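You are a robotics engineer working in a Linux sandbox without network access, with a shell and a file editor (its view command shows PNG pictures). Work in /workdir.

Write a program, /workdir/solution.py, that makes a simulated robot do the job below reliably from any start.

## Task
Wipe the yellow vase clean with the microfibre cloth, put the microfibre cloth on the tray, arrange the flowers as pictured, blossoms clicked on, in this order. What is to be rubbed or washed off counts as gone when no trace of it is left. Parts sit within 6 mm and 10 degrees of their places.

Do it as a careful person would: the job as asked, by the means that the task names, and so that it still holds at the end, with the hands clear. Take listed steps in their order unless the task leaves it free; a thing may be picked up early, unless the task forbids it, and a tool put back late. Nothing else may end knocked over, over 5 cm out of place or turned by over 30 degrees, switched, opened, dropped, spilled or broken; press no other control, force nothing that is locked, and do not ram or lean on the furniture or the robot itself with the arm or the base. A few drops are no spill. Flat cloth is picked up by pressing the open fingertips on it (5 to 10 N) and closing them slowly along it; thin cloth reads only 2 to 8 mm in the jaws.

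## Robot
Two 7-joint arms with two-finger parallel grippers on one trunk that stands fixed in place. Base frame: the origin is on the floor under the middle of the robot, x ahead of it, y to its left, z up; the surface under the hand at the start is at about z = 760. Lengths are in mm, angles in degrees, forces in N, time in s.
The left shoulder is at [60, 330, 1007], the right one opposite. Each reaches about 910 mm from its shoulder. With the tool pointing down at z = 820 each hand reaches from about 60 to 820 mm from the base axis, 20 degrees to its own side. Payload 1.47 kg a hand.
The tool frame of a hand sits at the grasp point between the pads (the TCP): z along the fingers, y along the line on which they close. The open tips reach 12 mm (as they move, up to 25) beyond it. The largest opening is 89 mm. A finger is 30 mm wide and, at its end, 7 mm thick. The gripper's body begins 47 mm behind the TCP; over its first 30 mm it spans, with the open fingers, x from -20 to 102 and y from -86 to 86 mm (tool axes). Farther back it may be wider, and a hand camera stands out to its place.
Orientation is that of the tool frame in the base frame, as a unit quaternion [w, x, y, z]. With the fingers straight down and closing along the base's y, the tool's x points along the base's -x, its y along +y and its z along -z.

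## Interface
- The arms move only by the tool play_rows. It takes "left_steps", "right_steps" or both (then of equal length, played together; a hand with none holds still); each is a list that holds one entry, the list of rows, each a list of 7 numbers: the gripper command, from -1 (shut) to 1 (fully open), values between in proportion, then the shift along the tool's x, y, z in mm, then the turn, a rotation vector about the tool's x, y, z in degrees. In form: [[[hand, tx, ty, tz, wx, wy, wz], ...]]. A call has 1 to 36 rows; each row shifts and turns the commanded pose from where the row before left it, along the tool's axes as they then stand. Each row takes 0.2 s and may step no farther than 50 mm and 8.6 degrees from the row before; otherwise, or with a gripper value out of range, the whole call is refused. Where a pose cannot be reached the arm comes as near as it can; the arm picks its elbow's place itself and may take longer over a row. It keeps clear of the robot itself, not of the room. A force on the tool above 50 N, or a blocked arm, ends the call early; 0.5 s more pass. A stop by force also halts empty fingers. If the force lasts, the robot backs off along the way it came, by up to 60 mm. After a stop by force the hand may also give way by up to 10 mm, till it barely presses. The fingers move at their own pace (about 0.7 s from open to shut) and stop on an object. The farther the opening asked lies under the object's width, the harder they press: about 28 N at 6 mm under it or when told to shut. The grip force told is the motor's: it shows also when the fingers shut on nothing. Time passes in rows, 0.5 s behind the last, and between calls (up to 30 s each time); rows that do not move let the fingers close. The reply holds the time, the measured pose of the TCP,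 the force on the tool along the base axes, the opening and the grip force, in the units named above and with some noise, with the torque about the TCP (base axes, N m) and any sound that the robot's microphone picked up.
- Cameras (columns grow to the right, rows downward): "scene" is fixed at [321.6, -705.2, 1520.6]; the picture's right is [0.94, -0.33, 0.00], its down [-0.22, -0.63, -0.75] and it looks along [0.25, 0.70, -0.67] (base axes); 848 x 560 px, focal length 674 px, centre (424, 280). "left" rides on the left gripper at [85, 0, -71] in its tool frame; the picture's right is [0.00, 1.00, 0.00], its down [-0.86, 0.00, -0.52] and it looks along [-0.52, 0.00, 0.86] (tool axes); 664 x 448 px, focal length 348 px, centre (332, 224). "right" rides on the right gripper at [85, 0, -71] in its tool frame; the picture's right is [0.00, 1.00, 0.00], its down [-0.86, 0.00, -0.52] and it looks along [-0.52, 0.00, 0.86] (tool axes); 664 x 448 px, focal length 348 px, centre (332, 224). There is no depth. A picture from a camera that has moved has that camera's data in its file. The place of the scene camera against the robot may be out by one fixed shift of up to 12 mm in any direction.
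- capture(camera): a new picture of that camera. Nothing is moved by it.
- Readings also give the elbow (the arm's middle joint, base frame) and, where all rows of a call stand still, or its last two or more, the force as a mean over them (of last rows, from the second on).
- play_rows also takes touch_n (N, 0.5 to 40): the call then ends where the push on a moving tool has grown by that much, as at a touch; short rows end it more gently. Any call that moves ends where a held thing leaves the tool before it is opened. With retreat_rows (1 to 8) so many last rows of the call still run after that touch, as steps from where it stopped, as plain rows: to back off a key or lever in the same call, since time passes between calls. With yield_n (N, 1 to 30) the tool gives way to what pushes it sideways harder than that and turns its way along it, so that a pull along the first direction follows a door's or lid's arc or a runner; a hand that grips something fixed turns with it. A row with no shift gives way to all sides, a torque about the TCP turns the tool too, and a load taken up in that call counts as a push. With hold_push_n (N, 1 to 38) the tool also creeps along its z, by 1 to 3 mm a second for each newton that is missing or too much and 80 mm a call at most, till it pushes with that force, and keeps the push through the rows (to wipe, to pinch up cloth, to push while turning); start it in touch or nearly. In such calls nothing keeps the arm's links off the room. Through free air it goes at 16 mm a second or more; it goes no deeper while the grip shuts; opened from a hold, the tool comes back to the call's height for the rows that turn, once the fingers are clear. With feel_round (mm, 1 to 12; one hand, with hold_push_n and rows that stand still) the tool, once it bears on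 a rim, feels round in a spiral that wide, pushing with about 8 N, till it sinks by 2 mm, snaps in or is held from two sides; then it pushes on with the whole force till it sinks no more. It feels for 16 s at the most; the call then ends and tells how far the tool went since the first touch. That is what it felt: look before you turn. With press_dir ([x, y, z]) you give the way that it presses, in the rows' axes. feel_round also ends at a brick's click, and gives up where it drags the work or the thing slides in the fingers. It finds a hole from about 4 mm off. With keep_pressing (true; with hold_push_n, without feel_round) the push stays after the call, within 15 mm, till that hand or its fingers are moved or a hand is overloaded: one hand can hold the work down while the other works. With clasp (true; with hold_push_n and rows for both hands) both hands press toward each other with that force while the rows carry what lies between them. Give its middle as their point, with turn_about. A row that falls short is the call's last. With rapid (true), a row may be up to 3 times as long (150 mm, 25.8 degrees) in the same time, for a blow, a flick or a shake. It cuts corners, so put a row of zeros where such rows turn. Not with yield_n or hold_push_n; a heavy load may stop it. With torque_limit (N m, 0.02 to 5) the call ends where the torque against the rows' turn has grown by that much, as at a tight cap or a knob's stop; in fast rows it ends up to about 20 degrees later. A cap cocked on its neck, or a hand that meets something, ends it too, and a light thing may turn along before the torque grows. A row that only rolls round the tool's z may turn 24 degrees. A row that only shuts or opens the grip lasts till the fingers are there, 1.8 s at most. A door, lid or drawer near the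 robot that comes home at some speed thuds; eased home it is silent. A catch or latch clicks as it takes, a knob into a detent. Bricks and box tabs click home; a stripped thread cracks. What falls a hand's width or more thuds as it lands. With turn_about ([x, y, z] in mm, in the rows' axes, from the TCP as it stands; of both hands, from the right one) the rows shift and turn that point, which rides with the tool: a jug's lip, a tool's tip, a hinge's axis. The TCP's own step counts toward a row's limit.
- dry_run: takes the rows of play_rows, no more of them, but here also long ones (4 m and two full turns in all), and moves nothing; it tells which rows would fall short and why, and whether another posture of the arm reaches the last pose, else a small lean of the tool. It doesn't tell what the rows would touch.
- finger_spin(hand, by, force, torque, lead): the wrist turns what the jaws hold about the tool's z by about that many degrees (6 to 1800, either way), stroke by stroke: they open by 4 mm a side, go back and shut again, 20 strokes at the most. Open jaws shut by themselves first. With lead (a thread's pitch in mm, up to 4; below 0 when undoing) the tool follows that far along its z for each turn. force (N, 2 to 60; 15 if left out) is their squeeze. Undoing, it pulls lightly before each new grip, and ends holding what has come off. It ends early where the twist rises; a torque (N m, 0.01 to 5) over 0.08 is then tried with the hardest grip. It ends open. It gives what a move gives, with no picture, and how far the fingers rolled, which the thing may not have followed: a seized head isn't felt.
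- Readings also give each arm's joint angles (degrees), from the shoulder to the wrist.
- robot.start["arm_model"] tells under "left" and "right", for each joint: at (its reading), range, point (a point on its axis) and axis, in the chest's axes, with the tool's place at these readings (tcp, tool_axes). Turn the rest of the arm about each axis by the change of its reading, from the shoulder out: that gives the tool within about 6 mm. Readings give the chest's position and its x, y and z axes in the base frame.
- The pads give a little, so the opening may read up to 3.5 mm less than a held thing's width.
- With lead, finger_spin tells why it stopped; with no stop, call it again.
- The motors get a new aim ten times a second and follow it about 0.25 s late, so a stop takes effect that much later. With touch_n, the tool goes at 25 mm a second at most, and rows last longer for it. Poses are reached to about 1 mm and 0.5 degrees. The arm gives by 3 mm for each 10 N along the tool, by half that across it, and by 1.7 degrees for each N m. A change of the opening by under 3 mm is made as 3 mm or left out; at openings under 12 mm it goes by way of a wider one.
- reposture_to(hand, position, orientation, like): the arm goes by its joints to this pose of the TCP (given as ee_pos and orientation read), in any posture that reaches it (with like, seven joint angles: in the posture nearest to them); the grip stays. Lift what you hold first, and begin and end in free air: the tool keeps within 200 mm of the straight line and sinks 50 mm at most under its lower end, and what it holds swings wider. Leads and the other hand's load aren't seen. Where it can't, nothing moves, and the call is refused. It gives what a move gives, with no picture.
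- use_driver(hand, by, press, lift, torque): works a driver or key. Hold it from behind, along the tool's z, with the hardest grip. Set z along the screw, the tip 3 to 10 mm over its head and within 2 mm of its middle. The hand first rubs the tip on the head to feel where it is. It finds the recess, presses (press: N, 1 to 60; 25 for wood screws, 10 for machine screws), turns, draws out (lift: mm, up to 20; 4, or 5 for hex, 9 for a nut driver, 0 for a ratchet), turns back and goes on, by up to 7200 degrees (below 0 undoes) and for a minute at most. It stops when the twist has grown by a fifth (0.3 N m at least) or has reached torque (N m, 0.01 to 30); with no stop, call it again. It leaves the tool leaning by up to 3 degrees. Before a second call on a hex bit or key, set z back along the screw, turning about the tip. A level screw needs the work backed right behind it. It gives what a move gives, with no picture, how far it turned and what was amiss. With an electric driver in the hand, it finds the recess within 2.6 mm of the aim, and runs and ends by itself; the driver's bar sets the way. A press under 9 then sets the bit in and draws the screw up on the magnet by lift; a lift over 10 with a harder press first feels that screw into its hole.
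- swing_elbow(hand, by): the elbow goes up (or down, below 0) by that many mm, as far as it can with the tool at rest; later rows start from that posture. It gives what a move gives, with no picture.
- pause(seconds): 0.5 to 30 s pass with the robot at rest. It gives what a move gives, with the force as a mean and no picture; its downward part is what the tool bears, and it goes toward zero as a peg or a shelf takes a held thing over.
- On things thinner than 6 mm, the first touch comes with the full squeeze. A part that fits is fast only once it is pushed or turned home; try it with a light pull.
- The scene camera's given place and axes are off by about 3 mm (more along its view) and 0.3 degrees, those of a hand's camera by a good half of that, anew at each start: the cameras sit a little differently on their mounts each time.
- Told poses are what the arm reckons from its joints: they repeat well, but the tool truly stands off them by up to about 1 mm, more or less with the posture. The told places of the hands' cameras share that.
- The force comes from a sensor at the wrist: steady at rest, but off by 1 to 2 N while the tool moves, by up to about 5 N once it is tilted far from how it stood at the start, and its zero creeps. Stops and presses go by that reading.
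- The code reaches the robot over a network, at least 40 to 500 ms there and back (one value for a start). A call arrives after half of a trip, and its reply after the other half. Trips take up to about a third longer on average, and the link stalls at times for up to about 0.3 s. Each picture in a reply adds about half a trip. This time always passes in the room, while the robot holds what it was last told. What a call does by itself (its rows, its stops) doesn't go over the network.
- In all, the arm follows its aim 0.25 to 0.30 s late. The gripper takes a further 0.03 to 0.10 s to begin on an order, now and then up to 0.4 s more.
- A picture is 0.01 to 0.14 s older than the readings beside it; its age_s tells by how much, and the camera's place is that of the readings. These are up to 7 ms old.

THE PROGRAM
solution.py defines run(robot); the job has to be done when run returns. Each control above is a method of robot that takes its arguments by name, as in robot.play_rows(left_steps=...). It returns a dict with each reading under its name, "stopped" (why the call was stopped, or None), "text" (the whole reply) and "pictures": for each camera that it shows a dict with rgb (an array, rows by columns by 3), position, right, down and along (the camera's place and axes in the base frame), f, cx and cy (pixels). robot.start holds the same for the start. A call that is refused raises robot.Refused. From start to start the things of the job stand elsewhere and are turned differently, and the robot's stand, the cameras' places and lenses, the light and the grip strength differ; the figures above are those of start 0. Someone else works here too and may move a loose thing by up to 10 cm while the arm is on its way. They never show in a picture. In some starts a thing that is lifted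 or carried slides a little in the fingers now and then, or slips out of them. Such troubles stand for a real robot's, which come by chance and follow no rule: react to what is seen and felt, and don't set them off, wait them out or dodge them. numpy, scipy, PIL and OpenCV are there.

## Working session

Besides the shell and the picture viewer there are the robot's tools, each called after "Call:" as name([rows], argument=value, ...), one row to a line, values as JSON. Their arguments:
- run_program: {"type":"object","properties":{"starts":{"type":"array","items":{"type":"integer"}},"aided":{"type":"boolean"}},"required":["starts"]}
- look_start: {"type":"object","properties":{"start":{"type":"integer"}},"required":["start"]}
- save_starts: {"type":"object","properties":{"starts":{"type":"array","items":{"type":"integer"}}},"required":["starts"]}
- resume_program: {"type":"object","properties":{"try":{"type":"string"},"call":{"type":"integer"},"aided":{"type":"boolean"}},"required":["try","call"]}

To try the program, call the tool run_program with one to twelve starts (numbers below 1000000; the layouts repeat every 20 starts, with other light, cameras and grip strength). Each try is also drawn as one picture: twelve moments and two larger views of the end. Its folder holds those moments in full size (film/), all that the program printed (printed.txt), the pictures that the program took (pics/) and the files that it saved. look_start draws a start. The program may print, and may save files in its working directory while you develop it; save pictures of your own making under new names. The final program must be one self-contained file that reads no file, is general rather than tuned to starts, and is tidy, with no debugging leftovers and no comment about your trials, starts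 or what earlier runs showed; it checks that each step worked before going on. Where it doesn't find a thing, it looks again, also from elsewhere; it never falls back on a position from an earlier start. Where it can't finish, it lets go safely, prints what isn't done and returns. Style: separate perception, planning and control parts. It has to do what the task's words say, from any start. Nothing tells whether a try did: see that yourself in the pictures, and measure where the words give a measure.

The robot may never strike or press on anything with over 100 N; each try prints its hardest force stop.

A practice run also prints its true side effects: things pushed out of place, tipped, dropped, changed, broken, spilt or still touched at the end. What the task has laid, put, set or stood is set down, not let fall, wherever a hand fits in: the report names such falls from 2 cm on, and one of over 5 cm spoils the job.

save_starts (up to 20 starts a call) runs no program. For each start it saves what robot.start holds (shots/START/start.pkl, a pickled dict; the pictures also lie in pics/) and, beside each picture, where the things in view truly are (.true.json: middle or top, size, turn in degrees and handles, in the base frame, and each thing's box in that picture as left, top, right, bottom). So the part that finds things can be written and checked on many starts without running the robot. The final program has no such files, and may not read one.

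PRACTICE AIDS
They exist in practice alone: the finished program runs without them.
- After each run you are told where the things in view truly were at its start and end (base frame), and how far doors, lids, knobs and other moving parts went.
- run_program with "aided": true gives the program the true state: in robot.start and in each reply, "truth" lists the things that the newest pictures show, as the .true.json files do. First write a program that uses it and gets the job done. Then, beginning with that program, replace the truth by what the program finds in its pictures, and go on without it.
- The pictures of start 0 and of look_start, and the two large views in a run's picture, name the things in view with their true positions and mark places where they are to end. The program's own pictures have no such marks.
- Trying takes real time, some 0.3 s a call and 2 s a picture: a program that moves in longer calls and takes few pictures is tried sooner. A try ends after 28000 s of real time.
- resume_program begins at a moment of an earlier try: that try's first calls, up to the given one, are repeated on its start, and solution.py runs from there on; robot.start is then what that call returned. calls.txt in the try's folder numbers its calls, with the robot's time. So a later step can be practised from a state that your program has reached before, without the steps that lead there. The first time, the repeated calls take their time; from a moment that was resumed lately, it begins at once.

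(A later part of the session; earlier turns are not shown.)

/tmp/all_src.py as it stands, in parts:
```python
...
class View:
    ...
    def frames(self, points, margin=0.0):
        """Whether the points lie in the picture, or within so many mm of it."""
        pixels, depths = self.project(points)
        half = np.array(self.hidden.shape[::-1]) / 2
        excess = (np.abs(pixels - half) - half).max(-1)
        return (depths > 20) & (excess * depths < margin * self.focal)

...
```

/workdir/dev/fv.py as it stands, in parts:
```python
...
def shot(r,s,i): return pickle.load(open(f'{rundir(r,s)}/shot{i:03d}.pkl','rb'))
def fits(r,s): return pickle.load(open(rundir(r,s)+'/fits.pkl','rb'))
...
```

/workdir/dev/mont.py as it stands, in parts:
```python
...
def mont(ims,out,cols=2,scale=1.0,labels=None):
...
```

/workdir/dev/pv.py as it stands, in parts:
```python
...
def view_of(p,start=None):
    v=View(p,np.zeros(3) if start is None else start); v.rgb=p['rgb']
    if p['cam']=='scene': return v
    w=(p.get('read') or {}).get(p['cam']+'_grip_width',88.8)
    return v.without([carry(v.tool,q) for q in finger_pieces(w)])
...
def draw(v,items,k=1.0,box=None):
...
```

Call:
run_program(starts=[1000,1002,1010,1013,1015,1017,1019,1023,1027,1029], aided=true)

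```text
start 1000: the program ran to its end; ended at 1606 s after 895 calls; force stops 0; side effects: none; picture: runs/023_start1000/film.png
truly, at the start (base frame, mm): microfibre cloth middle [769.0, 206.0, 775.0], its own corners [[709.0, 265.0, 768.0], [707.0, 256.0, 774.0], [699.0, 253.0, 780.0], [715.0, 266.0, 785.0]], 27% lying open; yellow vase middle [543.0, 91.0, 832.0], turned -90.0 degrees; tray top [807.0, 175.0, 765.0], turned -86.0 degrees; stem holder middle [458.0, -207.0, 800.0], turned -88.0 degrees; sprig middle [434.0, -112.0, 785.0], turned -21.0 degrees; sprig middle [613.0, -181.0, 785.0], turned 136.0 degrees; sprig middle [674.0, -263.0, 772.0], turned -21.0 degrees; sprig middle [562.0, -294.0, 771.0], turned 105.0 degrees; sprig middle [538.0, -60.0, 785.0], turned 130.0 degrees; white blossom middle [358.0, -66.0, 771.0], turned -10.0 degrees; pink blossom middle [454.0, 112.0, 771.0], turned 100.0 degrees; pink blossom middle [422.0, -277.0, 771.0], turned 89.0 degrees; pink blossom middle [391.0, -9.0, 771.0], turned -115.0 degrees; pink blossom middle [529.0, -237.0, 783.0], turned -179.0 degrees; flower stand middle [536.0, -136.0, 780.0], turned -88.0 degrees
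truly, at the end (base frame, mm): microfibre cloth middle [725.0, 215.0, 785.0], its own corners [[698.0, 149.0, 768.0], [707.0, 144.0, 780.0], [718.0, 136.0, 790.0], [701.0, 142.0, 790.0]], 20% lying open; yellow vase middle [544.0, 85.0, 832.0], turned -88.0 degrees; tray top [807.0, 175.0, 765.0], turned -86.0 degrees; stem holder middle [543.0, 86.0, 910.0], turned -48.0 degrees; sprig middle [517.0, 114.0, 942.0], turned -124.0 degrees; sprig middle [569.0, 58.0, 942.0], turned -6.0 degrees; sprig middle [542.0, 83.0, 967.0], turned -61.0 degrees; sprig middle [572.0, 113.0, 942.0], turned 47.0 degrees; sprig middle [515.0, 60.0, 942.0], turned -92.0 degrees; white blossom middle [541.0, 79.0, 1029.0], turned -108.0 degrees; pink blossom middle [585.0, 42.0, 1000.0], turned 96.0 degrees; pink blossom middle [588.0, 131.0, 1000.0], turned 111.0 degrees; pink blossom middle [497.0, 43.0, 999.0], turned -136.0 degrees; pink blossom middle [501.0, 134.0, 999.0], turned 125.0 degrees
truly, parts that move: nozzle turns from 0 (shut) to 90 (open) degrees: 0 at the start, 0 to 0 on the way, 0 at the end

start 1002: the program ran to its end; ended at 1000 s after 771 calls; force stops 0; side effects: none; picture: runs/023_start1002/film.png
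truly, at the start (base frame, mm): microfibre cloth middle [678.0, 249.0, 775.0], its own corners [[622.0, 312.0, 768.0], [619.0, 303.0, 774.0], [611.0, 301.0, 780.0], [627.0, 313.0, 785.0]], 28% lying open; yellow vase middle [432.0, 212.0, 832.0], turned -101.0 degrees; tray top [714.0, 215.0, 765.0], turned -90.0 degrees; stem holder middle [284.0, -107.0, 788.0], turned 51.0 degrees; sprig middle [318.0, 85.0, 776.0], turned 131.0 degrees; sprig middle [398.0, -182.0, 777.0], turned -136.0 degrees; sprig middle [571.0, -174.0, 771.0], turned 119.0 degrees; sprig middle [554.0, 173.0, 788.0], turned 66.0 degrees; sprig middle [424.0, -179.0, 791.0], turned -78.0 degrees; white blossom middle [297.0, 2.0, 769.0], turned -91.0 degrees; pink blossom middle [269.0, 58.0, 769.0], turned -128.0 degrees; pink blossom middle [431.0, -71.0, 783.0], turned -166.0 degrees; pink blossom middle [292.0, 150.0, 771.0], turned 157.0 degrees; pink blossom middle [500.0, -30.0, 783.0], turned -53.0 degrees; flower stand middle [440.0, -40.0, 780.0], turned -90.0 degrees
truly, at the end (base frame, mm): yellow vase middle [435.0, 214.0, 832.0], turned -85.0 degrees; pink blossom middle [393.0, 170.0, 1000.0], turned -62.0 degrees
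truly, parts that move: nozzle turns from 0 (shut) to 90 (open) degrees: 0 at the start, 0 to 0 on the way, 0 at the end

start 1010: the program ran to its end; ended at 1463 s after 915 calls; force stops 0; side effects: none; picture: runs/023_start1010/film.png
truly, at the start (base frame, mm): microfibre cloth middle [728.0, 199.0, 775.0], its own corners [[672.0, 262.0, 768.0], [669.0, 253.0, 774.0], [661.0, 251.0, 780.0], [677.0, 262.0, 785.0]], 28% lying open; yellow vase middle [502.0, 141.0, 832.0], turned -87.0 degrees; tray top [764.0, 165.0, 765.0], turned -90.0 degrees; stem holder middle [405.0, -250.0, 788.0], turned 29.0 degrees; sprig middle [328.0, 17.0, 772.0], turned -11.0 degrees; sprig middle [590.0, -127.0, 780.0], turned -119.0 degrees; sprig middle [586.0, -181.0, 785.0], turned 80.0 degrees; sprig middle [558.0, 45.0, 777.0], turned -178.0 degrees; sprig middle [300.0, -133.0, 773.0], turned 171.0 degrees; white blossom middle [399.0, 116.0, 771.0], turned 70.0 degrees; pink blossom middle [453.0, -71.0, 783.0], turned -152.0 degrees; pink blossom middle [341.0, -187.0, 771.0], turned 143.0 degrees; pink blossom middle [528.0, -224.0, 771.0], turned 7.0 degrees; pink blossom middle [619.0, -16.0, 771.0], turned 8.0 degrees; flower stand middle [490.0, -90.0, 780.0], turned -90.0 degrees
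truly, at the end (base frame, mm): microfibre cloth middle [708.0, 217.0, 785.0], its own corners [[684.0, 280.0, 768.0], [677.0, 141.0, 768.0], [680.0, 132.0, 770.0], [663.0, 141.0, 774.0]], 23% lying open; yellow vase middle [496.0, 190.0, 832.0], turned -84.0 degrees; tray top [764.0, 165.0, 765.0], turned -90.0 degrees; stem holder middle [496.0, 192.0, 910.0], turned 47.0 degrees; sprig middle [496.0, 193.0, 967.0], turned -57.0 degrees; sprig middle [467.0, 217.0, 942.0], turned -112.0 degrees; sprig middle [524.0, 168.0, 943.0], turned 101.0 degrees; sprig middle [469.0, 165.0, 942.0], turned 159.0 degrees; sprig middle [521.0, 221.0, 942.0], turned 150.0 degrees; white blossom middle [498.0, 199.0, 1029.0], turned 72.0 degrees; pink blossom middle [538.0, 236.0, 1001.0], turned -125.0 degrees; pink blossom middle [543.0, 150.0, 999.0], turned 2.0 degrees; pink blossom middle [451.0, 234.0, 1000.0], turned 7.0 degrees; pink blossom middle [456.0, 145.0, 1000.0], turned -26.0 degrees
truly, parts that move: nozzle turns from 0 (shut) to 90 (open) degrees: 0 at the start, 0 to 0 on the way, 0 at the end

start 1013: the program ran to its end; ended at 1206 s after 645 calls; force stops 0; side effects: none; picture: runs/023_start1013/film.png
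truly, at the start (base frame, mm): microfibre cloth middle [717.0, 183.0, 775.0], its own corners [[667.0, 251.0, 768.0], [664.0, 242.0, 774.0], [655.0, 241.0, 780.0], [672.0, 251.0, 785.0]], 27% lying open; yellow vase middle [475.0, 91.0, 832.0], turned -93.0 degrees; tray top [751.0, 147.0, 765.0], turned -95.0 degrees; stem holder middle [433.0, -273.0, 795.0], turned -148.0 degrees; sprig middle [316.0, -156.0, 773.0], turned 17.0 degrees; sprig middle [580.0, -116.0, 783.0], turned 54.0 degrees; sprig middle [626.0, -91.0, 779.0], turned 97.0 degrees; sprig middle [291.0, -87.0, 770.0], turned 65.0 degrees; sprig middle [439.0, -15.0, 773.0], turned 146.0 degrees; white blossom middle [381.0, 76.0, 771.0], turned 75.0 degrees; pink blossom middle [310.0, -221.0, 771.0], turned 127.0 degrees; pink blossom middle [380.0, -173.0, 783.0], turned -95.0 degrees; pink blossom middle [520.0, -223.0, 783.0], turned -162.0 degrees; pink blossom middle [502.0, -25.0, 771.0], turned -2.0 degrees; flower stand middle [487.0, -147.0, 780.0], turned -90.0 degrees
truly, at the end (base frame, mm): microfibre cloth middle [720.0, 166.0, 783.0], its own corners [[731.0, 235.0, 768.0], [708.0, 222.0, 768.0], [701.0, 219.0, 768.0], [685.0, 235.0, 788.0]], 21% lying open; yellow vase middle [478.0, 86.0, 832.0], turned -86.0 degrees; sprig middle [439.0, -15.0, 773.0], turned 146.0 degrees; white blossom middle [381.0, 76.0, 771.0], turned 75.0 degrees; pink blossom middle [310.0, -221.0, 771.0], turned 127.0 degrees; pink blossom middle [380.0, -173.0, 783.0], turned -95.0 degrees; pink blossom middle [520.0, -223.0, 783.0], turned -162.0 degrees; pink blossom middle [502.0, -25.0, 771.0], turned -2.0 degrees; flower stand middle [487.0, -147.0, 780.0], turned -90.0 degrees; tray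 middle [751.0, 147.0, 772.0], turned -95.0 degrees; oleander posy leaflet middle [806.0, -238.0, 893.0], turned -84.0 degrees
truly, parts that move: nozzle turns from 0 (shut) to 90 (open) degrees: 0 at the start, 0 to 0 on the way, 0 at the end

start 1015: the program ran to its end; ended at 1390 s after 1058 calls; force stops 0; side effects: none; picture: runs/023_start1015/film.png
truly, at the start (base frame, mm): microfibre cloth middle [628.0, 49.0, 775.0], its own corners [[572.0, 112.0, 768.0], [569.0, 103.0, 774.0], [561.0, 101.0, 780.0], [577.0, 113.0, 785.0]], 28% lying open; yellow vase middle [383.0, -27.0, 832.0], turned -79.0 degrees; tray top [664.0, 15.0, 765.0], turned -90.0 degrees; stem holder middle [211.0, -315.0, 788.0], turned 157.0 degrees; sprig middle [292.0, -310.0, 785.0], turned 5.0 degrees; sprig middle [565.0, -358.0, 771.0], turned 101.0 degrees; sprig middle [503.0, -345.0, 776.0], turned 155.0 degrees; sprig middle [408.0, -169.0, 781.0], turned 30.0 degrees; sprig middle [310.0, -247.0, 785.0], turned 3.0 degrees; white blossom middle [254.0, -44.0, 771.0], turned -175.0 degrees; pink blossom middle [539.0, -155.0, 771.0], turned 77.0 degrees; pink blossom middle [209.0, -130.0, 771.0], turned 157.0 degrees; pink blossom middle [207.0, -201.0, 771.0], turned -159.0 degrees; pink blossom middle [342.0, -413.0, 771.0], turned -160.0 degrees; flower stand middle [377.0, -259.0, 780.0], turned -89.0 degrees; spray head middle [777.0, 76.0, 890.0], turned -178.0 degrees
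truly, at the end (base frame, mm): microfibre cloth middle [642.0, -4.0, 783.0], its own corners [[690.0, -25.0, 768.0], [660.0, 77.0, 768.0], [649.0, 90.0, 768.0], [676.0, 76.0, 772.0]], 25% lying open; yellow vase middle [382.0, -29.0, 832.0], turned -89.0 degrees; stem holder middle [380.0, -29.0, 910.0], turned 135.0 degrees; sprig middle [379.0, -28.0, 967.0], turned 159.0 degrees; sprig middle [406.0, -54.0, 943.0], turned 155.0 degrees; sprig middle [352.0, -3.0, 942.0], turned -135.0 degrees; sprig middle [354.0, -55.0, 943.0], turned 40.0 degrees; sprig middle [407.0, -1.0, 942.0], turned 68.0 degrees; white blossom middle [378.0, -29.0, 1029.0], turned -172.0 degrees; pink blossom middle [337.0, 16.0, 1000.0], turned 27.0 degrees; pink blossom middle [422.0, 15.0, 1001.0], turned -172.0 degrees; pink blossom middle [424.0, -74.0, 1000.0], turned -104.0 degrees; pink blossom middle [446.0, -53.0, 769.0], turned -9.0 degrees; flower stand middle [374.0, -258.0, 780.0], turned -89.0 degrees
truly, parts that move: nozzle turns from 0 (shut) to 90 (open) degrees: 0 at the start, 0 to 0 on the way, 0 at the end

start 1017: the program ran to its end; ended at 1294 s after 992 calls; force stops 0; side effects: none; picture: runs/023_start1017/film.png
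truly, at the start (base frame, mm): microfibre cloth middle [628.0, 99.0, 775.0], its own corners [[572.0, 162.0, 768.0], [569.0, 153.0, 774.0], [561.0, 151.0, 780.0], [577.0, 163.0, 785.0]], 28% lying open; yellow vase middle [382.0, 59.0, 832.0], turned -94.0 degrees; tray top [664.0, 65.0, 765.0], turned -90.0 degrees; stem holder middle [255.0, -46.0, 788.0], turned -142.0 degrees; sprig middle [394.0, -287.0, 785.0], turned 59.0 degrees; sprig middle [584.0, -308.0, 772.0], turned 15.0 degrees; sprig middle [578.0, -166.0, 773.0], turned 34.0 degrees; sprig middle [278.0, -260.0, 782.0], turned 149.0 degrees; sprig middle [339.0, -235.0, 785.0], turned 177.0 degrees; white blossom middle [218.0, -136.0, 771.0], turned 113.0 degrees; pink blossom middle [440.0, -46.0, 771.0], turned -15.0 degrees; pink blossom middle [428.0, -359.0, 771.0], turned -172.0 degrees; pink blossom middle [359.0, -60.0, 771.0], turned -173.0 degrees; pink blossom middle [369.0, -343.0, 771.0], turned -169.0 degrees; flower stand middle [390.0, -190.0, 780.0], turned -90.0 degrees; oleander posy leaflet middle [705.0, -310.0, 893.0], turned -90.0 degrees
truly, at the end (base frame, mm): microfibre cloth middle [622.0, 58.0, 786.0], its own corners [[675.0, 20.0, 773.0], [637.0, 141.0, 768.0], [650.0, 147.0, 768.0], [679.0, 125.0, 768.0]], 21% lying open; yellow vase middle [384.0, 56.0, 832.0], turned -86.0 degrees; stem holder middle [384.0, 57.0, 910.0], turned 134.0 degrees; sprig middle [357.0, 85.0, 942.0], turned 139.0 degrees; sprig middle [356.0, 31.0, 942.0], turned -177.0 degrees; sprig middle [412.0, 84.0, 942.0], turned 84.0 degrees; sprig middle [385.0, 57.0, 967.0], turned -107.0 degrees; sprig middle [412.0, 31.0, 942.0], turned 65.0 degrees; white blossom middle [387.0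, 59.0, 1029.0], turned 162.0 degrees; pink blossom middle [340.0, 13.0, 1000.0], turned -56.0 degrees; pink blossom middle [340.0, 100.0, 1000.0], turned -94.0 degrees; pink blossom middle [427.0, 14.0, 1001.0], turned 146.0 degrees; pink blossom middle [430.0, 101.0, 999.0], turned 24.0 degrees
truly, parts that move: nozzle turns from 0 (shut) to 90 (open) degrees: 0 at the start, 0 to 0 on the way, 0 at the end

start 1019: the program ran to its end; ended at 934 s after 659 calls; force stops 0; side effects: none; picture: runs/023_start1019/film.png
truly, at the start (base frame, mm): microfibre cloth middle [660.0, 268.0, 775.0], its own corners [[601.0, 329.0, 768.0], [599.0, 319.0, 774.0], [591.0, 317.0, 780.0], [606.0, 330.0, 785.0]], 27% lying open; yellow vase middle [427.0, 226.0, 832.0], turned -103.0 degrees; tray top [697.0, 237.0, 765.0], turned -87.0 degrees; stem holder middle [392.0, -117.0, 800.0], turned 171.0 degrees; sprig middle [328.0, -10.0, 784.0], turned -110.0 degrees; sprig middle [608.0, 10.0, 772.0], turned -49.0 degrees; sprig middle [574.0, -171.0, 771.0], turned 145.0 degrees; sprig middle [283.0, 80.0, 772.0], turned -177.0 degrees; sprig middle [375.0, -238.0, 773.0], turned -33.0 degrees; white blossom middle [432.0, 44.0, 783.0], turned 160.0 degrees; pink blossom middle [279.0, -168.0, 771.0], turned -65.0 degrees; pink blossom middle [405.0, -22.0, 783.0], turned -90.0 degrees; pink blossom middle [496.0, 40.0, 783.0], turned 123.0 degrees; pink blossom middle [281.0, -113.0, 771.0], turned -82.0 degrees; flower stand middle [440.0, -40.0, 780.0], turned -90.0 degrees; spray head middle [807.0, 304.0, 890.0], turned -175.0 degrees
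truly, at the end (base frame, mm): microfibre cloth middle [678.0, 238.0, 785.0], its own corners [[696.0, 299.0, 768.0], [673.0, 293.0, 768.0], [665.0, 291.0, 768.0], [646.0, 304.0, 788.0]], 17% lying open; yellow vase middle [425.0, 221.0, 832.0], turned -87.0 degrees; stem holder middle [424.0, 221.0, 910.0], turned -135.0 degrees; sprig middle [451.0, 193.0, 942.0], turned -54.0 degrees; sprig middle [397.0, 193.0, 942.0], turned -69.0 degrees; sprig middle [397.0, 249.0, 942.0], turned 93.0 degrees; sprig middle [427.0, 222.0, 967.0], turned 77.0 degrees; sprig middle [451.0, 247.0, 942.0], turned -18.0 degrees; white blossom middle [428.0, 221.0, 1029.0], turned 175.0 degrees; pink blossom middle [469.0, 176.0, 999.0], turned -24.0 degrees; pink blossom middle [468.0, 264.0, 1000.0], turned -55.0 degrees; pink blossom middle [379.0, 178.0, 1000.0], turned 120.0 degrees; pink blossom middle [381.0, 264.0, 1001.0], turned -37.0 degrees
truly, parts that move: nozzle turns from 0 (shut) to 90 (open) degrees: 0 at the start, 0 to 0 on the way, 0 at the end

start 1023: the program ran to its end; ended at 1565 s after 870 calls; force stops 0; side effects: none; picture: runs/023_start1023/film.png
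truly, at the start (base frame, mm): microfibre cloth middle [707.0, 73.0, 775.0], its own corners [[651.0, 137.0, 768.0], [649.0, 127.0, 774.0], [641.0, 125.0, 780.0], [657.0, 137.0, 785.0]], 27% lying open; yellow vase middle [469.0, 7.0, 832.0], turned -78.0 degrees; tray top [743.0, 40.0, 765.0], turned -90.0 degrees; stem holder middle [394.0, -324.0, 800.0], turned 106.0 degrees; sprig middle [532.0, -133.0, 793.0], turned -44.0 degrees; sprig middle [505.0, -439.0, 773.0], turned -54.0 degrees; sprig middle [617.0, -109.0, 775.0], turned 66.0 degrees; sprig middle [472.0, -307.0, 785.0], turned 47.0 degrees; sprig middle [368.0, -69.0, 772.0], turned 27.0 degrees; white blossom middle [522.0, -125.0, 772.0], turned -116.0 degrees; pink blossom middle [373.0, 2.0, 771.0], turned -79.0 degrees; pink blossom middle [325.0, -143.0, 771.0], turned 60.0 degrees; pink blossom middle [538.0, -239.0, 783.0], turned 112.0 degrees; pink blossom middle [448.0, -365.0, 771.0], turned 4.0 degrees; flower stand middle [490.0, -240.0, 780.0], turned -90.0 degrees
truly, at the end (base frame, mm): microfibre cloth middle [738.0, 27.0, 785.0], its own corners [[771.0, 69.0, 769.0], [657.0, 54.0, 768.0], [647.0, 54.0, 770.0], [663.0, 74.0, 771.0]], 23% lying open; yellow vase middle [497.0, -12.0, 832.0], turned -84.0 degrees; stem holder middle [499.0, -11.0, 910.0], turned 138.0 degrees; sprig middle [526.0, -36.0, 943.0], turned 172.0 degrees; sprig middle [471.0, 13.0, 943.0], turned -38.0 degrees; sprig middle [475.0, -41.0, 942.0], turned -30.0 degrees; sprig middle [502.0, -12.0, 967.0], turned 35.0 degrees; sprig middle [524.0, 16.0, 943.0], turned -61.0 degrees; white blossom middle [504.0, -16.0, 1029.0], turned -103.0 degrees; pink blossom middle [459.0, -57.0, 1001.0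], turned 107.0 degrees; pink blossom middle [541.0, 36.0, 999.0], turned 64.0 degrees; pink blossom middle [547.0, -52.0, 1000.0], turned 43.0 degrees; pink blossom middle [451.0, 30.0, 999.0], turned 157.0 degrees
truly, parts that move: nozzle turns from 0 (shut) to 90 (open) degrees: 0 at the start, 0 to 0 on the way, 0 at the end

start 1027: the program ran to its end; ended at 1047 s after 697 calls; force stops 0; side effects: none; picture: runs/023_start1027/film.png
truly, at the start (base frame, mm): microfibre cloth middle [663.0, 158.0, 775.0], its own corners [[607.0, 222.0, 768.0], [604.0, 212.0, 774.0], [596.0, 210.0, 780.0], [612.0, 222.0, 785.0]], 27% lying open; yellow vase middle [430.0, 121.0, 832.0], turned -91.0 degrees; tray top [699.0, 125.0, 765.0], turned -90.0 degrees; stem holder middle [322.0, -171.0, 800.0], turned 89.0 degrees; sprig middle [529.0, -53.0, 796.0], turned -143.0 degrees; sprig middle [599.0, -105.0, 772.0], turned 29.0 degrees; sprig middle [603.0, -225.0, 773.0], turned -3.0 degrees; sprig middle [403.0, -325.0, 771.0], turned -4.0 degrees; sprig middle [468.0, -209.0, 785.0], turned -49.0 degrees; white blossom middle [486.0, -296.0, 771.0], turned -145.0 degrees; pink blossom middle [400.0, -174.0, 783.0], turned -14.0 degrees; pink blossom middle [333.0, 114.0, 771.0], turned -31.0 degrees; pink blossom middle [345.0, -47.0, 783.0], turned 11.0 degrees; pink blossom middle [352.0, 27.0, 771.0], turned -12.0 degrees; flower stand middle [440.0, -140.0, 780.0], turned -90.0 degrees
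truly, at the end (base frame, mm): microfibre cloth middle [675.0, 125.0, 783.0], its own corners [[688.0, 185.0, 768.0], [673.0, 178.0, 768.0], [666.0, 181.0, 768.0], [649.0, 198.0, 790.0]], 21% lying open; yellow vase middle [430.0, 113.0, 832.0], turned -88.0 degrees; tray top [699.0, 125.0, 765.0], turned -90.0 degrees; stem holder middle [431.0, 114.0, 910.0], turned 139.0 degrees; sprig middle [404.0, 139.0, 943.0], turned 2.0 degrees; sprig middle [406.0, 86.0, 943.0], turned 5.0 degrees; sprig middle [457.0, 142.0, 942.0], turned -3.0 degrees; sprig middle [433.0, 117.0, 967.0], turned 53.0 degrees; sprig middle [459.0, 88.0, 942.0], turned -101.0 degrees; white blossom middle [430.0, 119.0, 1029.0], turned -153.0 degrees; pink blossom middle [386.0, 156.0, 1000.0], turned 22.0 degrees; pink blossom middle [389.0, 69.0, 1000.0], turned -52.0 degrees; pink blossom middle [479.0, 74.0, 1000.0], turned 34.0 degrees; pink blossom middle [474.0, 161.0, 1000.0], turned 6.0 degrees
truly, parts that move: nozzle turns from 0 (shut) to 90 (open) degrees: 0 at the start, 0 to 0 on the way, 0 at the end

start 1029: the program ran to its end; ended at 955 s after 705 calls; force stops 0; side effects: none; picture: runs/023_start1029/film.png
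truly, at the start (base frame, mm): microfibre cloth middle [628.0, 199.0, 775.0], its own corners [[572.0, 262.0, 768.0], [569.0, 253.0, 774.0], [561.0, 251.0, 780.0], [577.0, 263.0, 785.0]], 28% lying open; yellow vase middle [382.0, 163.0, 832.0], turned -89.0 degrees; tray top [664.0, 165.0, 765.0], turned -90.0 degrees; stem holder middle [227.0, -148.0, 788.0], turned -102.0 degrees; sprig middle [264.0, 72.0, 773.0], turned 11.0 degrees; sprig middle [560.0, -51.0, 776.0], turned -21.0 degrees; sprig middle [482.0, -245.0, 773.0], turned -51.0 degrees; sprig middle [286.0, -217.0, 773.0], turned 111.0 degrees; sprig middle [369.0, -243.0, 771.0], turned -134.0 degrees; white blossom middle [360.0, -267.0, 769.0], turned 14.0 degrees; pink blossom middle [421.0, -83.0, 783.0], turned -111.0 degrees; pink blossom middle [329.0, -19.0, 783.0], turned -137.0 degrees; pink blossom middle [263.0, 20.0, 771.0], turned -91.0 degrees; pink blossom middle [443.0, 57.0, 771.0], turned 38.0 degrees; oleander posy leaflet middle [687.0, -219.0, 893.0], turned -86.0 degrees; flower stand middle [390.0, -90.0, 780.0], turned -90.0 degrees
truly, at the end (base frame, mm): microfibre cloth middle [647.0, 169.0, 783.0], its own corners [[656.0, 233.0, 768.0], [631.0, 223.0, 768.0], [616.0, 221.0, 768.0], [606.0, 232.0, 788.0]], 21% lying open; yellow vase middle [381.0, 151.0, 832.0], turned -88.0 degrees; stem holder middle [382.0, 153.0, 910.0], turned -44.0 degrees; sprig middle [380.0, 152.0, 967.0], turned -40.0 degrees; sprig middle [408.0, 179.0, 943.0], turned -57.0 degrees; sprig middle [356.0, 179.0, 943.0], turned -18.0 degrees; sprig middle [408.0, 127.0, 943.0], turned 179.0 degrees; sprig middle [356.0, 126.0, 943.0], turned 37.0 degrees; white blossom middle [378.0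, 153.0, 1029.0], turned -42.0 degrees; pink blossom middle [427.0, 108.0, 1000.0], turned -105.0 degrees; pink blossom middle [337.0, 195.0, 1000.0], turned -117.0 degrees; pink blossom middle [426.0, 197.0, 1000.0], turned -56.0 degrees
truly, parts that move: nozzle turns from 0 (shut) to 90 (open) degrees: 0 at the start, 0 to 0 on the way, 0 at the end
```

```bash
cd /workdir; for s in 1000 1002 1010 1013 1015 1017 1019 1023 1027 1029; do echo == $s; grep -E "PRINT|ENOUGH|Traceback|SEEK|NUDGE|END|Error" runs/023_start$s/log.txt | cut -c1-130; done
```

```text
== 1000
 710.0  2150 PRINT Trouble: the sprig has slipped out of the left hand.
1060.8  2847 SEEK 1
1112.1  2925 PRINT Trouble: a flower is not seen in its place.
1605.6  4009 PRINT Done.
1605.6  4009 END
== 1002
1000.3  2810 PRINT Done.
1000.3  2810 END
== 1010
 604.4  2039 PRINT Trouble: no sprig is seen within reach.
 671.4  2175 PRINT Trouble: no sprig is seen within reach.
 697.5  2243 PRINT Trouble: no sprig is seen within reach.
 783.4  2389 PRINT Trouble: no sprig is seen within reach.
 814.0  2466 PRINT Trouble: no sprig is seen within reach.
 906.9  2624 PRINT Trouble: the right hand shut to 0.0 mm on the sprig's stem.
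 923.7  2654 PRINT Trouble: the right hand shut to 0.0 mm on the sprig's stem.
1240.8  3262 NUDGE 2
1462.7  3830 PRINT Done.
1462.7  3830 END
== 1013
 580.4  1858 PRINT Trouble: no sprig is seen within reach.
 611.1  1933 PRINT Trouble: no sprig is seen within reach.
 657.3  2021 PRINT Trouble: no sprig is seen within reach.
 745.0  2189 PRINT Trouble: no sprig is seen within reach.
 776.1  2263 PRINT Trouble: no sprig is seen within reach.
 860.7  2407 PRINT Trouble: no sprig is seen within reach.
 928.1  2535 PRINT Trouble: no sprig is seen within reach.
 994.9  2656 PRINT Trouble: no sprig is seen within reach.
1023.4  2723 PRINT Trouble: no sprig is seen within reach.
1072.7  2817 PRINT Trouble: no sprig is seen within reach.
1120.9  2906 PRINT Trouble: no sprig is seen within reach.
1206.1  3039 PRINT Trouble: no sprig is seen within reach.
1206.1  3039 ENOUGH
1206.1  3039 END
== 1015
 197.9  1065 PRINT Trouble: the cloth is not seen.
 393.3  1418 PRINT Trouble: the sprig does not find its seat.
 434.4  1522 PRINT Trouble: the sprig does not find its seat.
 471.3  1621 PRINT Trouble: the sprig does not find its seat.
 559.0  1815 PRINT Trouble: the sprig does not find its seat.
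1057.2  2920 SEEK 4
1100.0  2996 PRINT Trouble: a flower is not seen in its place.
1200.3  3199 NUDGE 4
1223.5  3251 PRINT Trouble: no pink blossom is seen within reach.
1252.8  3323 PRINT Trouble: no pink blossom is seen within reach.
1287.0  3404 PRINT Trouble: no pink blossom is seen within reach.
1321.2  3499 PRINT Trouble: no pink blossom is seen within reach.
1355.9  3599 PRINT Trouble: no pink blossom is seen within reach.
1390.1  3692 PRINT Trouble: no pink blossom is seen within reach.
1390.1  3692 ENOUGH
1390.1  3692 END
== 1017
 395.3  1398 PRINT Trouble: the left hand shut to 0.0 mm on the sprig's stem.
 668.2  1973 PRINT Trouble: the sprig does not find its seat.
 846.6  2398 SEEK 2
 889.1  2478 PRINT Trouble: a flower is not seen in its place.
1164.4  3022 PRINT Trouble: the pink blossom does not find its seat.
1172.9  3042 SEEK 4
1185.4  3069 PRINT Trouble: the pink blossom does not find its seat.
1193.7  3090 SEEK 4
1205.9  3122 PRINT Trouble: the pink blossom does not find its seat.
1293.9  3325 PRINT Done.
1293.9  3325 END
== 1019
 933.9  2552 PRINT Done.
 933.9  2552 END
== 1023
 778.0  2139 PRINT Trouble: the white blossom is not where it was seen.
 973.4  2493 PRINT Trouble: the left hand shut to 0.0 mm on the pink blossom's petals.
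1229.1  2959 PRINT Trouble: the right hand shut to 10.4 mm on the pink blossom's sides.
1565.1  3662 PRINT Done.
1565.1  3662 END
== 1027
1046.5  2874 PRINT Done.
1046.5  2874 END
== 1029
 954.9  2654 PRINT Done.
 954.9  2654 END
```

```bash
cd /workdir; grep -v "#" runs/023_start1013/log.txt | awk '$1>470 && $1<800' | cut -c1-150
```

```text
 481.2  1634 PLANT 1 l  c0.3 [437, 128, 1005] t20 
 489.2  1656   fit22 find_held STEM_LOOK 5@77 0.51 d [-1.8, 0.1, 0.2] [0.6, 0.1, 0.2] err [-1.  -3.5 -2.6] tilt 19/20
 489.2  1657   fit23 near Pholder 5@77 0.61 d [1.0, -0.8, 0.8] [1.0, -0.8, 0.8] err [ 1.  -1.7 -0.6] tilt 0/0
 494.9  1670   touch -> True 11.19 
 503.1  1689   fit24 find_planted BUD_LOOK 4@82 0.69 d [0.4, -0.8, 0.1] [-2.1, 4.5, -2.1] err [-0.5 -2.2 -0.7] tilt 23/23
 503.1  1689 PICK sprig 3
 503.1  1689   pick -> l stem22 c4.6 [555, -113, 801] t15 a82
 513.5  1707   relocate -> fit25 sprig 0.72 [ 580. -117.  784.] err [-1.3 -1.   0.8] tilt 81/81
 513.5  1708   pick -> l stem22 c4.8 [554, -110, 802] t15 a81
 519.1  1715   touch -> False 0.68 
 520.4  1718   seize -> left stem 4.8
 521.9  1722 HAND_OVER l  c0.9 [405, -254, 868] t21 
 527.4  1733   flank -> r  c2.3 [511, -277, 1012] t33 
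 536.0  1757   fit26 find_shown TOP_LOOK 4@90 0.66 d [3.4, -4.9, 2.1] [2.7, -7.3, -1.1] err [-0.1  0.2 -1. ] tilt 62/60
 536.0  1757   fit27 find_shown TOP_LOOK 4@90 0.66 d [3.4, -4.8, 2.3] [2.7, -7.3, -1.0] err [-0.1  0.3 -0.9] tilt 62/60
 546.9  1779   touch -> False 0.75 
 548.2  1782   seize -> right bud 11.2
 558.5  1804 PLANT 3 r  c0.2 [523, 45, 1006] t20 
 562.8  1817   fit28 find_held STEM_LOOK 3@93 0.47 d [-2.3, 1.2, -0.1] [-0.0, 1.1, -0.0] err [ 0.2 -2.4 -0.8] tilt 19/19
 562.8  1817   fit29 near Pholder 3@93 0.59 d [1.2, 1.3, -1.0] [1.2, 1.3, -1.0] err [ 1.2 -0.4 -1.6] tilt 0/0
 569.2  1834   touch -> True 13.27 
 580.4  1857   fit30 find_planted BUD_LOOK 4@98 0.74 d [-1.0, 0.8, -2.1] [2.3, -0.7, -3.4] err [ 0.4 -0.  -3.4] tilt 22/23
 580.4  1857 PICK sprig 2
 580.4  1858   pick -> none
 580.4  1858 PRINT Trouble: no sprig is seen within reach.
 580.4  1858 SURVEY
 611.1  1914   fit31 near Pholder 8@106 0.34 d [-1.0, -0.8, 1.1] [-1.0, -0.8, 1.1] err [ 1.2 -2.2 -0.5] tilt 0/0
 611.1  1916   fit32 near Pholder 8@106 0.23 d [0.1, 1.9, 0.8] [0.1, 1.9, 0.8] err [ 1.8 -3.4 -0.8] tilt 0/0
 611.1  1932   survey -> sp 0.56 wh 0.69 wh 0.27 wh 0.21 pi 0.55 pi 0.51 pi 0.47 pi 0.45
 611.1  1932 PICK sprig 2
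 611.1  1933   pick -> none
 611.1  1933 PRINT Trouble: no sprig is seen within reach.
 611.1  1933 SURVEY
 657.3  2002   fit33 near Pholder 8@114 0.38 d [-1.7, 0.4, 0.1] [-1.7, 0.4, 0.1] err [ 0.5 -1.  -1.5] tilt 0/0
 657.3  2003   fit34 near Pholder 8@114 0.37 d [-0.6, -0.1, 0.3] [-0.6, -0.1, 0.3] err [ 0.3 -0.9 -1.3] tilt 0/0
 657.3  2020   survey -> sp 0.53 wh 0.65 wh 0.24 wh 0.22 pi 0.58 pi 0.53 pi 0.47 pi 0.46
 657.3  2020 PICK sprig 2
 657.3  2021   pick -> none
 657.3  2021 PRINT Trouble: no sprig is seen within reach.
 657.3  2021 SURVEY
 706.0  2094   fit35 near Pholder 8@122 0.41 d [-1.4, 0.0, -0.8] [-1.4, 0.0, -0.8] err [ 0.8 -1.4 -2.4] tilt 0/0
 706.0  2096   fit36 near Pholder 8@122 0.41 d [1.4, -1.7, -1.0] [1.4, -1.7, -1.0] err [ 0.7 -1.4 -2.6] tilt 0/0
 706.0  2135   survey -> sp 0.53 wh 0.67 wh 0.27 pi 0.52 pi 0.50 pi 0.49 pi 0.43
 706.0  2135 PICK sprig 2
 706.0  2136   pick -> l leaves52 c4.8 [445, -12, 791] t15 a91
 745.0  2188   relocate -> fit37 sprig 0.67 [439. -15. 771.] err [-0.  -0.4 -1.7] tilt 82/81
 745.0  2189   pick -> none
 745.0  2189 PICK sprig 2
 745.0  2189   pick -> none
 745.0  2189 PRINT Trouble: no sprig is seen within reach.
 745.0  2189 SURVEY
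 776.1  2245   fit38 near Pholder 8@133 0.34 d [-1.2, -0.7, 1.2] [-1.2, -0.7, 1.2] err [ 1.  -2.1 -0.4] tilt 0/0
 776.1  2246   fit39 near Pholder 8@133 0.27 d [-0.4, 0.7, -0.9] [-0.4, 0.7, -0.9] err [ 1.9 -1.4 -2.5] tilt 0/0
 776.1  2262   survey -> sp 0.58 wh 0.67 wh 0.25 wh 0.25 pi 0.55 pi 0.52 pi 0.48 pi 0.47
 776.1  2262 PICK sprig 2
 776.1  2263   pick -> none
 776.1  2263 PRINT Trouble: no sprig is seen within reach.
 776.1  2263 SURVEY
```

```bash
cd /workdir/dev; python - <<'E'
from fv import *
F=fits('023','1013'); ids=[i for i,b in F[37]['shots']]
ims=[shot('023','1013',i)['rgb'] for i in ids[-2:]]
F=fits('023','1015')
ims+=[draw(view_of(p),[],2.0,((446,-53,770),112)) for p in [shot('023','1015',i) for i in range(len(glob.glob('/workdir/runs/023_start1015/shot*'))-8,len(glob.glob('/workdir/runs/023_start1015/shot*')))] if view_of(p).frames(np.array((446,-53,770.)),-20)][:3]
mont(ims,'/workdir/v/m.png',3,1.0)
E
grep -v "#" ../runs/023_start1015/log.txt | awk '$1>1000 && $1<1260' | cut -c1-150
```

```text
1003.4  2784   touch -> False 0.65 
1004.6  2786   seize -> right petals 32.0
1008.6  2793 CLICK 4 r  c0.2 [432, -83, 1023] t28 
1015.0  2813   fit60 find_held Hpink 5@226 0.57 d [-3.5, 0.5, -1.1] [-2.5, 2.2, -1.2] err [-1.4 -0.1  1.6] tilt 27/25
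1015.0  2814   fit61 find_planted BUD_LOOK 5@226 0.60 d [-0.9, 0.6, 1.4] [7.0, -5.7, -2.8] err [-1.1 -1.9  0.2] tilt 26/23
1019.5  2824   touch -> True 13.49 
1023.8  2834   touch -> True 12.77 
1027.5  2842   touch -> True 12.8 
1030.8  2850   touch -> True 13.06 
1034.3  2859   touch -> True 12.91 
1037.7  2867   touch -> True 13.03 
1041.2  2875   touch -> True 12.71 
1045.4  2890   touch -> True 5.51 
1046.6  2894   press -> 15 [441.9, -87.1, 1016.6] 
1047.8  2897   press -> 18 [441.7, -85.7, 1014.9] 
1057.2  2918   fit62 find_crowned Ppink 4@238 0.04 d [-0.8, 5.2, 1.6] [-1.0, 6.4, 2.0] err [ -2.1 -84.2   5. ] tilt 17/23
1057.2  2919   fit63 near Pholder 4@238 0.18 d [-2.4, 1.7, 0.2] [-2.4, 1.7, 0.2] err [-0.3 -3.9  1.3] tilt 0/0
1057.2  2920   fit64 near Pholder 4@238 0.19 d [1.1, 2.0, -0.1] [1.1, 2.0, -0.1] err [-4.8 -2.2  1. ] tilt 0/0
1057.2  2920 SEEK 4
1057.2  2920   flank -> l  c5.9 [391, -99, 1085] t29 
1057.2  2920   flank -> r  c5.6 [440, -85, 1092] t15 
1066.4  2938   fit65 find_crowned Ppink 4@242 0.01 d [-3.5, 0.8, 0.9] [-4.3, 0.9, 1.1] err [ -5.2 -89.2   4.2] tilt 18/23
1066.4  2939   fit66 near Pholder 4@242 0.31 d [-0.9, 1.9, 0.0] [-0.9, 1.9, 0.0] err [ 1.2 -3.7  1.1] tilt 0/0
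1066.4  2940   fit67 near Pholder 4@242 0.31 d [0.1, 0.6, -0.0] [0.1, 0.6, -0.0] err [ 1.2 -3.5  1.1] tilt 0/0
1066.4  2940   fit68 find_crowned Ppink 4@242 0.01 d [-3.5, 0.8, 0.9] [-4.3, 0.9, 1.1] err [ -5.2 -89.2   4.2] tilt 18/23
1066.4  2940   flank -> l  c5.9 [391, -99, 1085] t29 
1066.4  2941   flank -> r  c5.9 [391, -99, 1085] t29 
1079.2  2963   fit69 find_crowned Ppink 4@246 0.01 d [2.1, -1.0, -0.9] [2.6, -1.3, -1.1] err [  1.1 -91.2   2.2] tilt 21/23
1079.2  2963   fit70 near Pholder 4@246 0.19 d [-3.9, 4.9, 1.0] [-3.9, 4.9, 1.0] err [-1.7 -0.7  2.1] tilt 0/0
1079.2  2964   fit71 near Pholder 4@246 0.24 d [-3.0, -0.9, -0.0] [-3.0, -0.9, -0.0] err [-2.4  1.9  1.1] tilt 0/0
1079.2  2965   flank -> l  c6.0 [439, -62, 1091] t5 
1079.2  2965   flank -> r  c6.4 [385, -109, 1080] t21 
1100.0  2995   fit72 find_crowned Ppink 4@250 0.00 d [0.0, 0.0, -0.0] [0.0, 0.0, -0.0] err [ -1.3 -90.    3.2] tilt 20/23
1100.0  2995   fit73 near Pholder 4@250 0.42 d [-4.5, 5.5, 0.5] [-4.5, 5.5, 0.5] err [-2.3 -0.1  1.6] tilt 0/0
1100.0  2996   fit74 near Pholder 4@250 0.39 d [-1.1, -0.8, 0.3] [-1.1, -0.8, 0.3] err [-2.4 -0.3  1.4] tilt 0/0
1100.0  2996   fit75 find_crowned Ppink 4@250 0.00 d [0.0, 0.0, -0.0] [0.0, 0.0, -0.0] err [ -1.3 -90.    3.2] tilt 20/23
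1100.0  2996 PRINT Trouble: a flower is not seen in its place.
1100.0  2996 SURVEY
1129.8  3037   fit76 near Pholder 8@258 0.24 d [-4.6, 2.5, 0.2] [-4.6, 2.5, 0.2] err [-2.5 -3.1  1.3] tilt 0/0
1129.8  3038   fit77 near Pholder 8@258 0.22 d [-2.6, -1.9, -0.2] [-2.6, -1.9, -0.2] err [-1.9 -2.5  0.9] tilt 0/0
1129.8  3042   survey -> pi 0.44 pi 0.42
1129.8  3042 PICK pink 4
1129.8  3042   pick -> l petals50 c1.4 [212, -203, 796] t19 a20
1153.4  3073   relocate -> fit78 pink 0.65 [ 212. -201.  774.] err [5.3 0.3 2.7] tilt 2/0
1153.4  3074   pick -> l petals50 c0.7 [218, -200, 796] t22 a20
1159.3  3083   touch -> False 0.38 snap
1160.5  3085   seize -> left petals 31.5
1165.8  3096 CLICK 4 l  c0.5 [437, -85, 1023] t17 
1171.8  3116   fit79 find_held Hpink 5@267 0.55 d [1.8, -1.0, 0.3] [0.4, -0.2, 0.9] err [0.6 4.6 2.6] tilt 30/28
1171.8  3117   fit80 find_planted BUD_LOOK 5@267 0.69 d [-1.0, -0.3, -1.7] [3.4, 5.4, -1.6] err [ 0.9 -2.5 -0.6] tilt 20/23
1175.5  3125 CLICK 4 l  c0.2 [435, -70, 1025] t28 
1182.0  3149   fit81 find_held Hpink 5@272 0.52 d [0.3, 0.4, -0.2] [1.0, -0.0, -0.5] err [3.3 4.4 1. ] tilt 19/18
1182.0  3150   fit82 find_planted BUD_LOOK 5@272 0.68 d [-1.2, -0.3, -1.5] [5.1, 5.2, -1.9] err [ 1.7 -2.6 -0.7] tilt 21/23
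1187.6  3164   touch -> True 8.14 
1188.9  3169   press -> 15 [436.7, -71.2, 1023.1] 
1190.1  3174   press -> 18 [436.6, -71.2, 1022.9] 
1200.3  3199   fit83 find_crowned Ppink 4@277 0.36 d [4.1, 4.2, -2.7] [5.2, 5.0, -2.8] err [1.5 2.6 0.5] tilt 21/23
1200.3  3199 NUDGE 4
1215.3  3225   touch -> True 7.9 
1216.6  3230   press -> 20 [438.1, -78.5, 1032.0] snap
1223.5  3249   fit84 find_crowned Ppink 4@281 0.50 d [4.2, 0.9, -0.2] [5.2, 1.1, -0.4] err [ 2.5 -1.   3.9] tilt 21/23
1223.5  3249 PICK pink 3
1223.5  3251   pick -> none
1223.5  3251 PRINT Trouble: no pink blossom is seen within reach.
1223.5  3251 SURVEY
1252.8  3317   fit85 near Pholder 7@288 0.32 d [-2.8, 3.1, -0.2] [-2.8, 3.1, -0.2] err [-0.7 -2.5  1. ] tilt 0/0
1252.8  3318   fit86 near Pholder 7@288 0.31 d [0.3, -0.2, -0.1] [0.3, -0.2, -0.1] err [-0.8 -2.4  1. ] tilt 0/0
1252.8  3321   survey -> pi 0.35
1252.8  3321 PICK pink 3
1252.8  3323   pick -> none
1252.8  3323 PRINT Trouble: no pink blossom is seen within reach.
1252.8  3323 SURVEY
```

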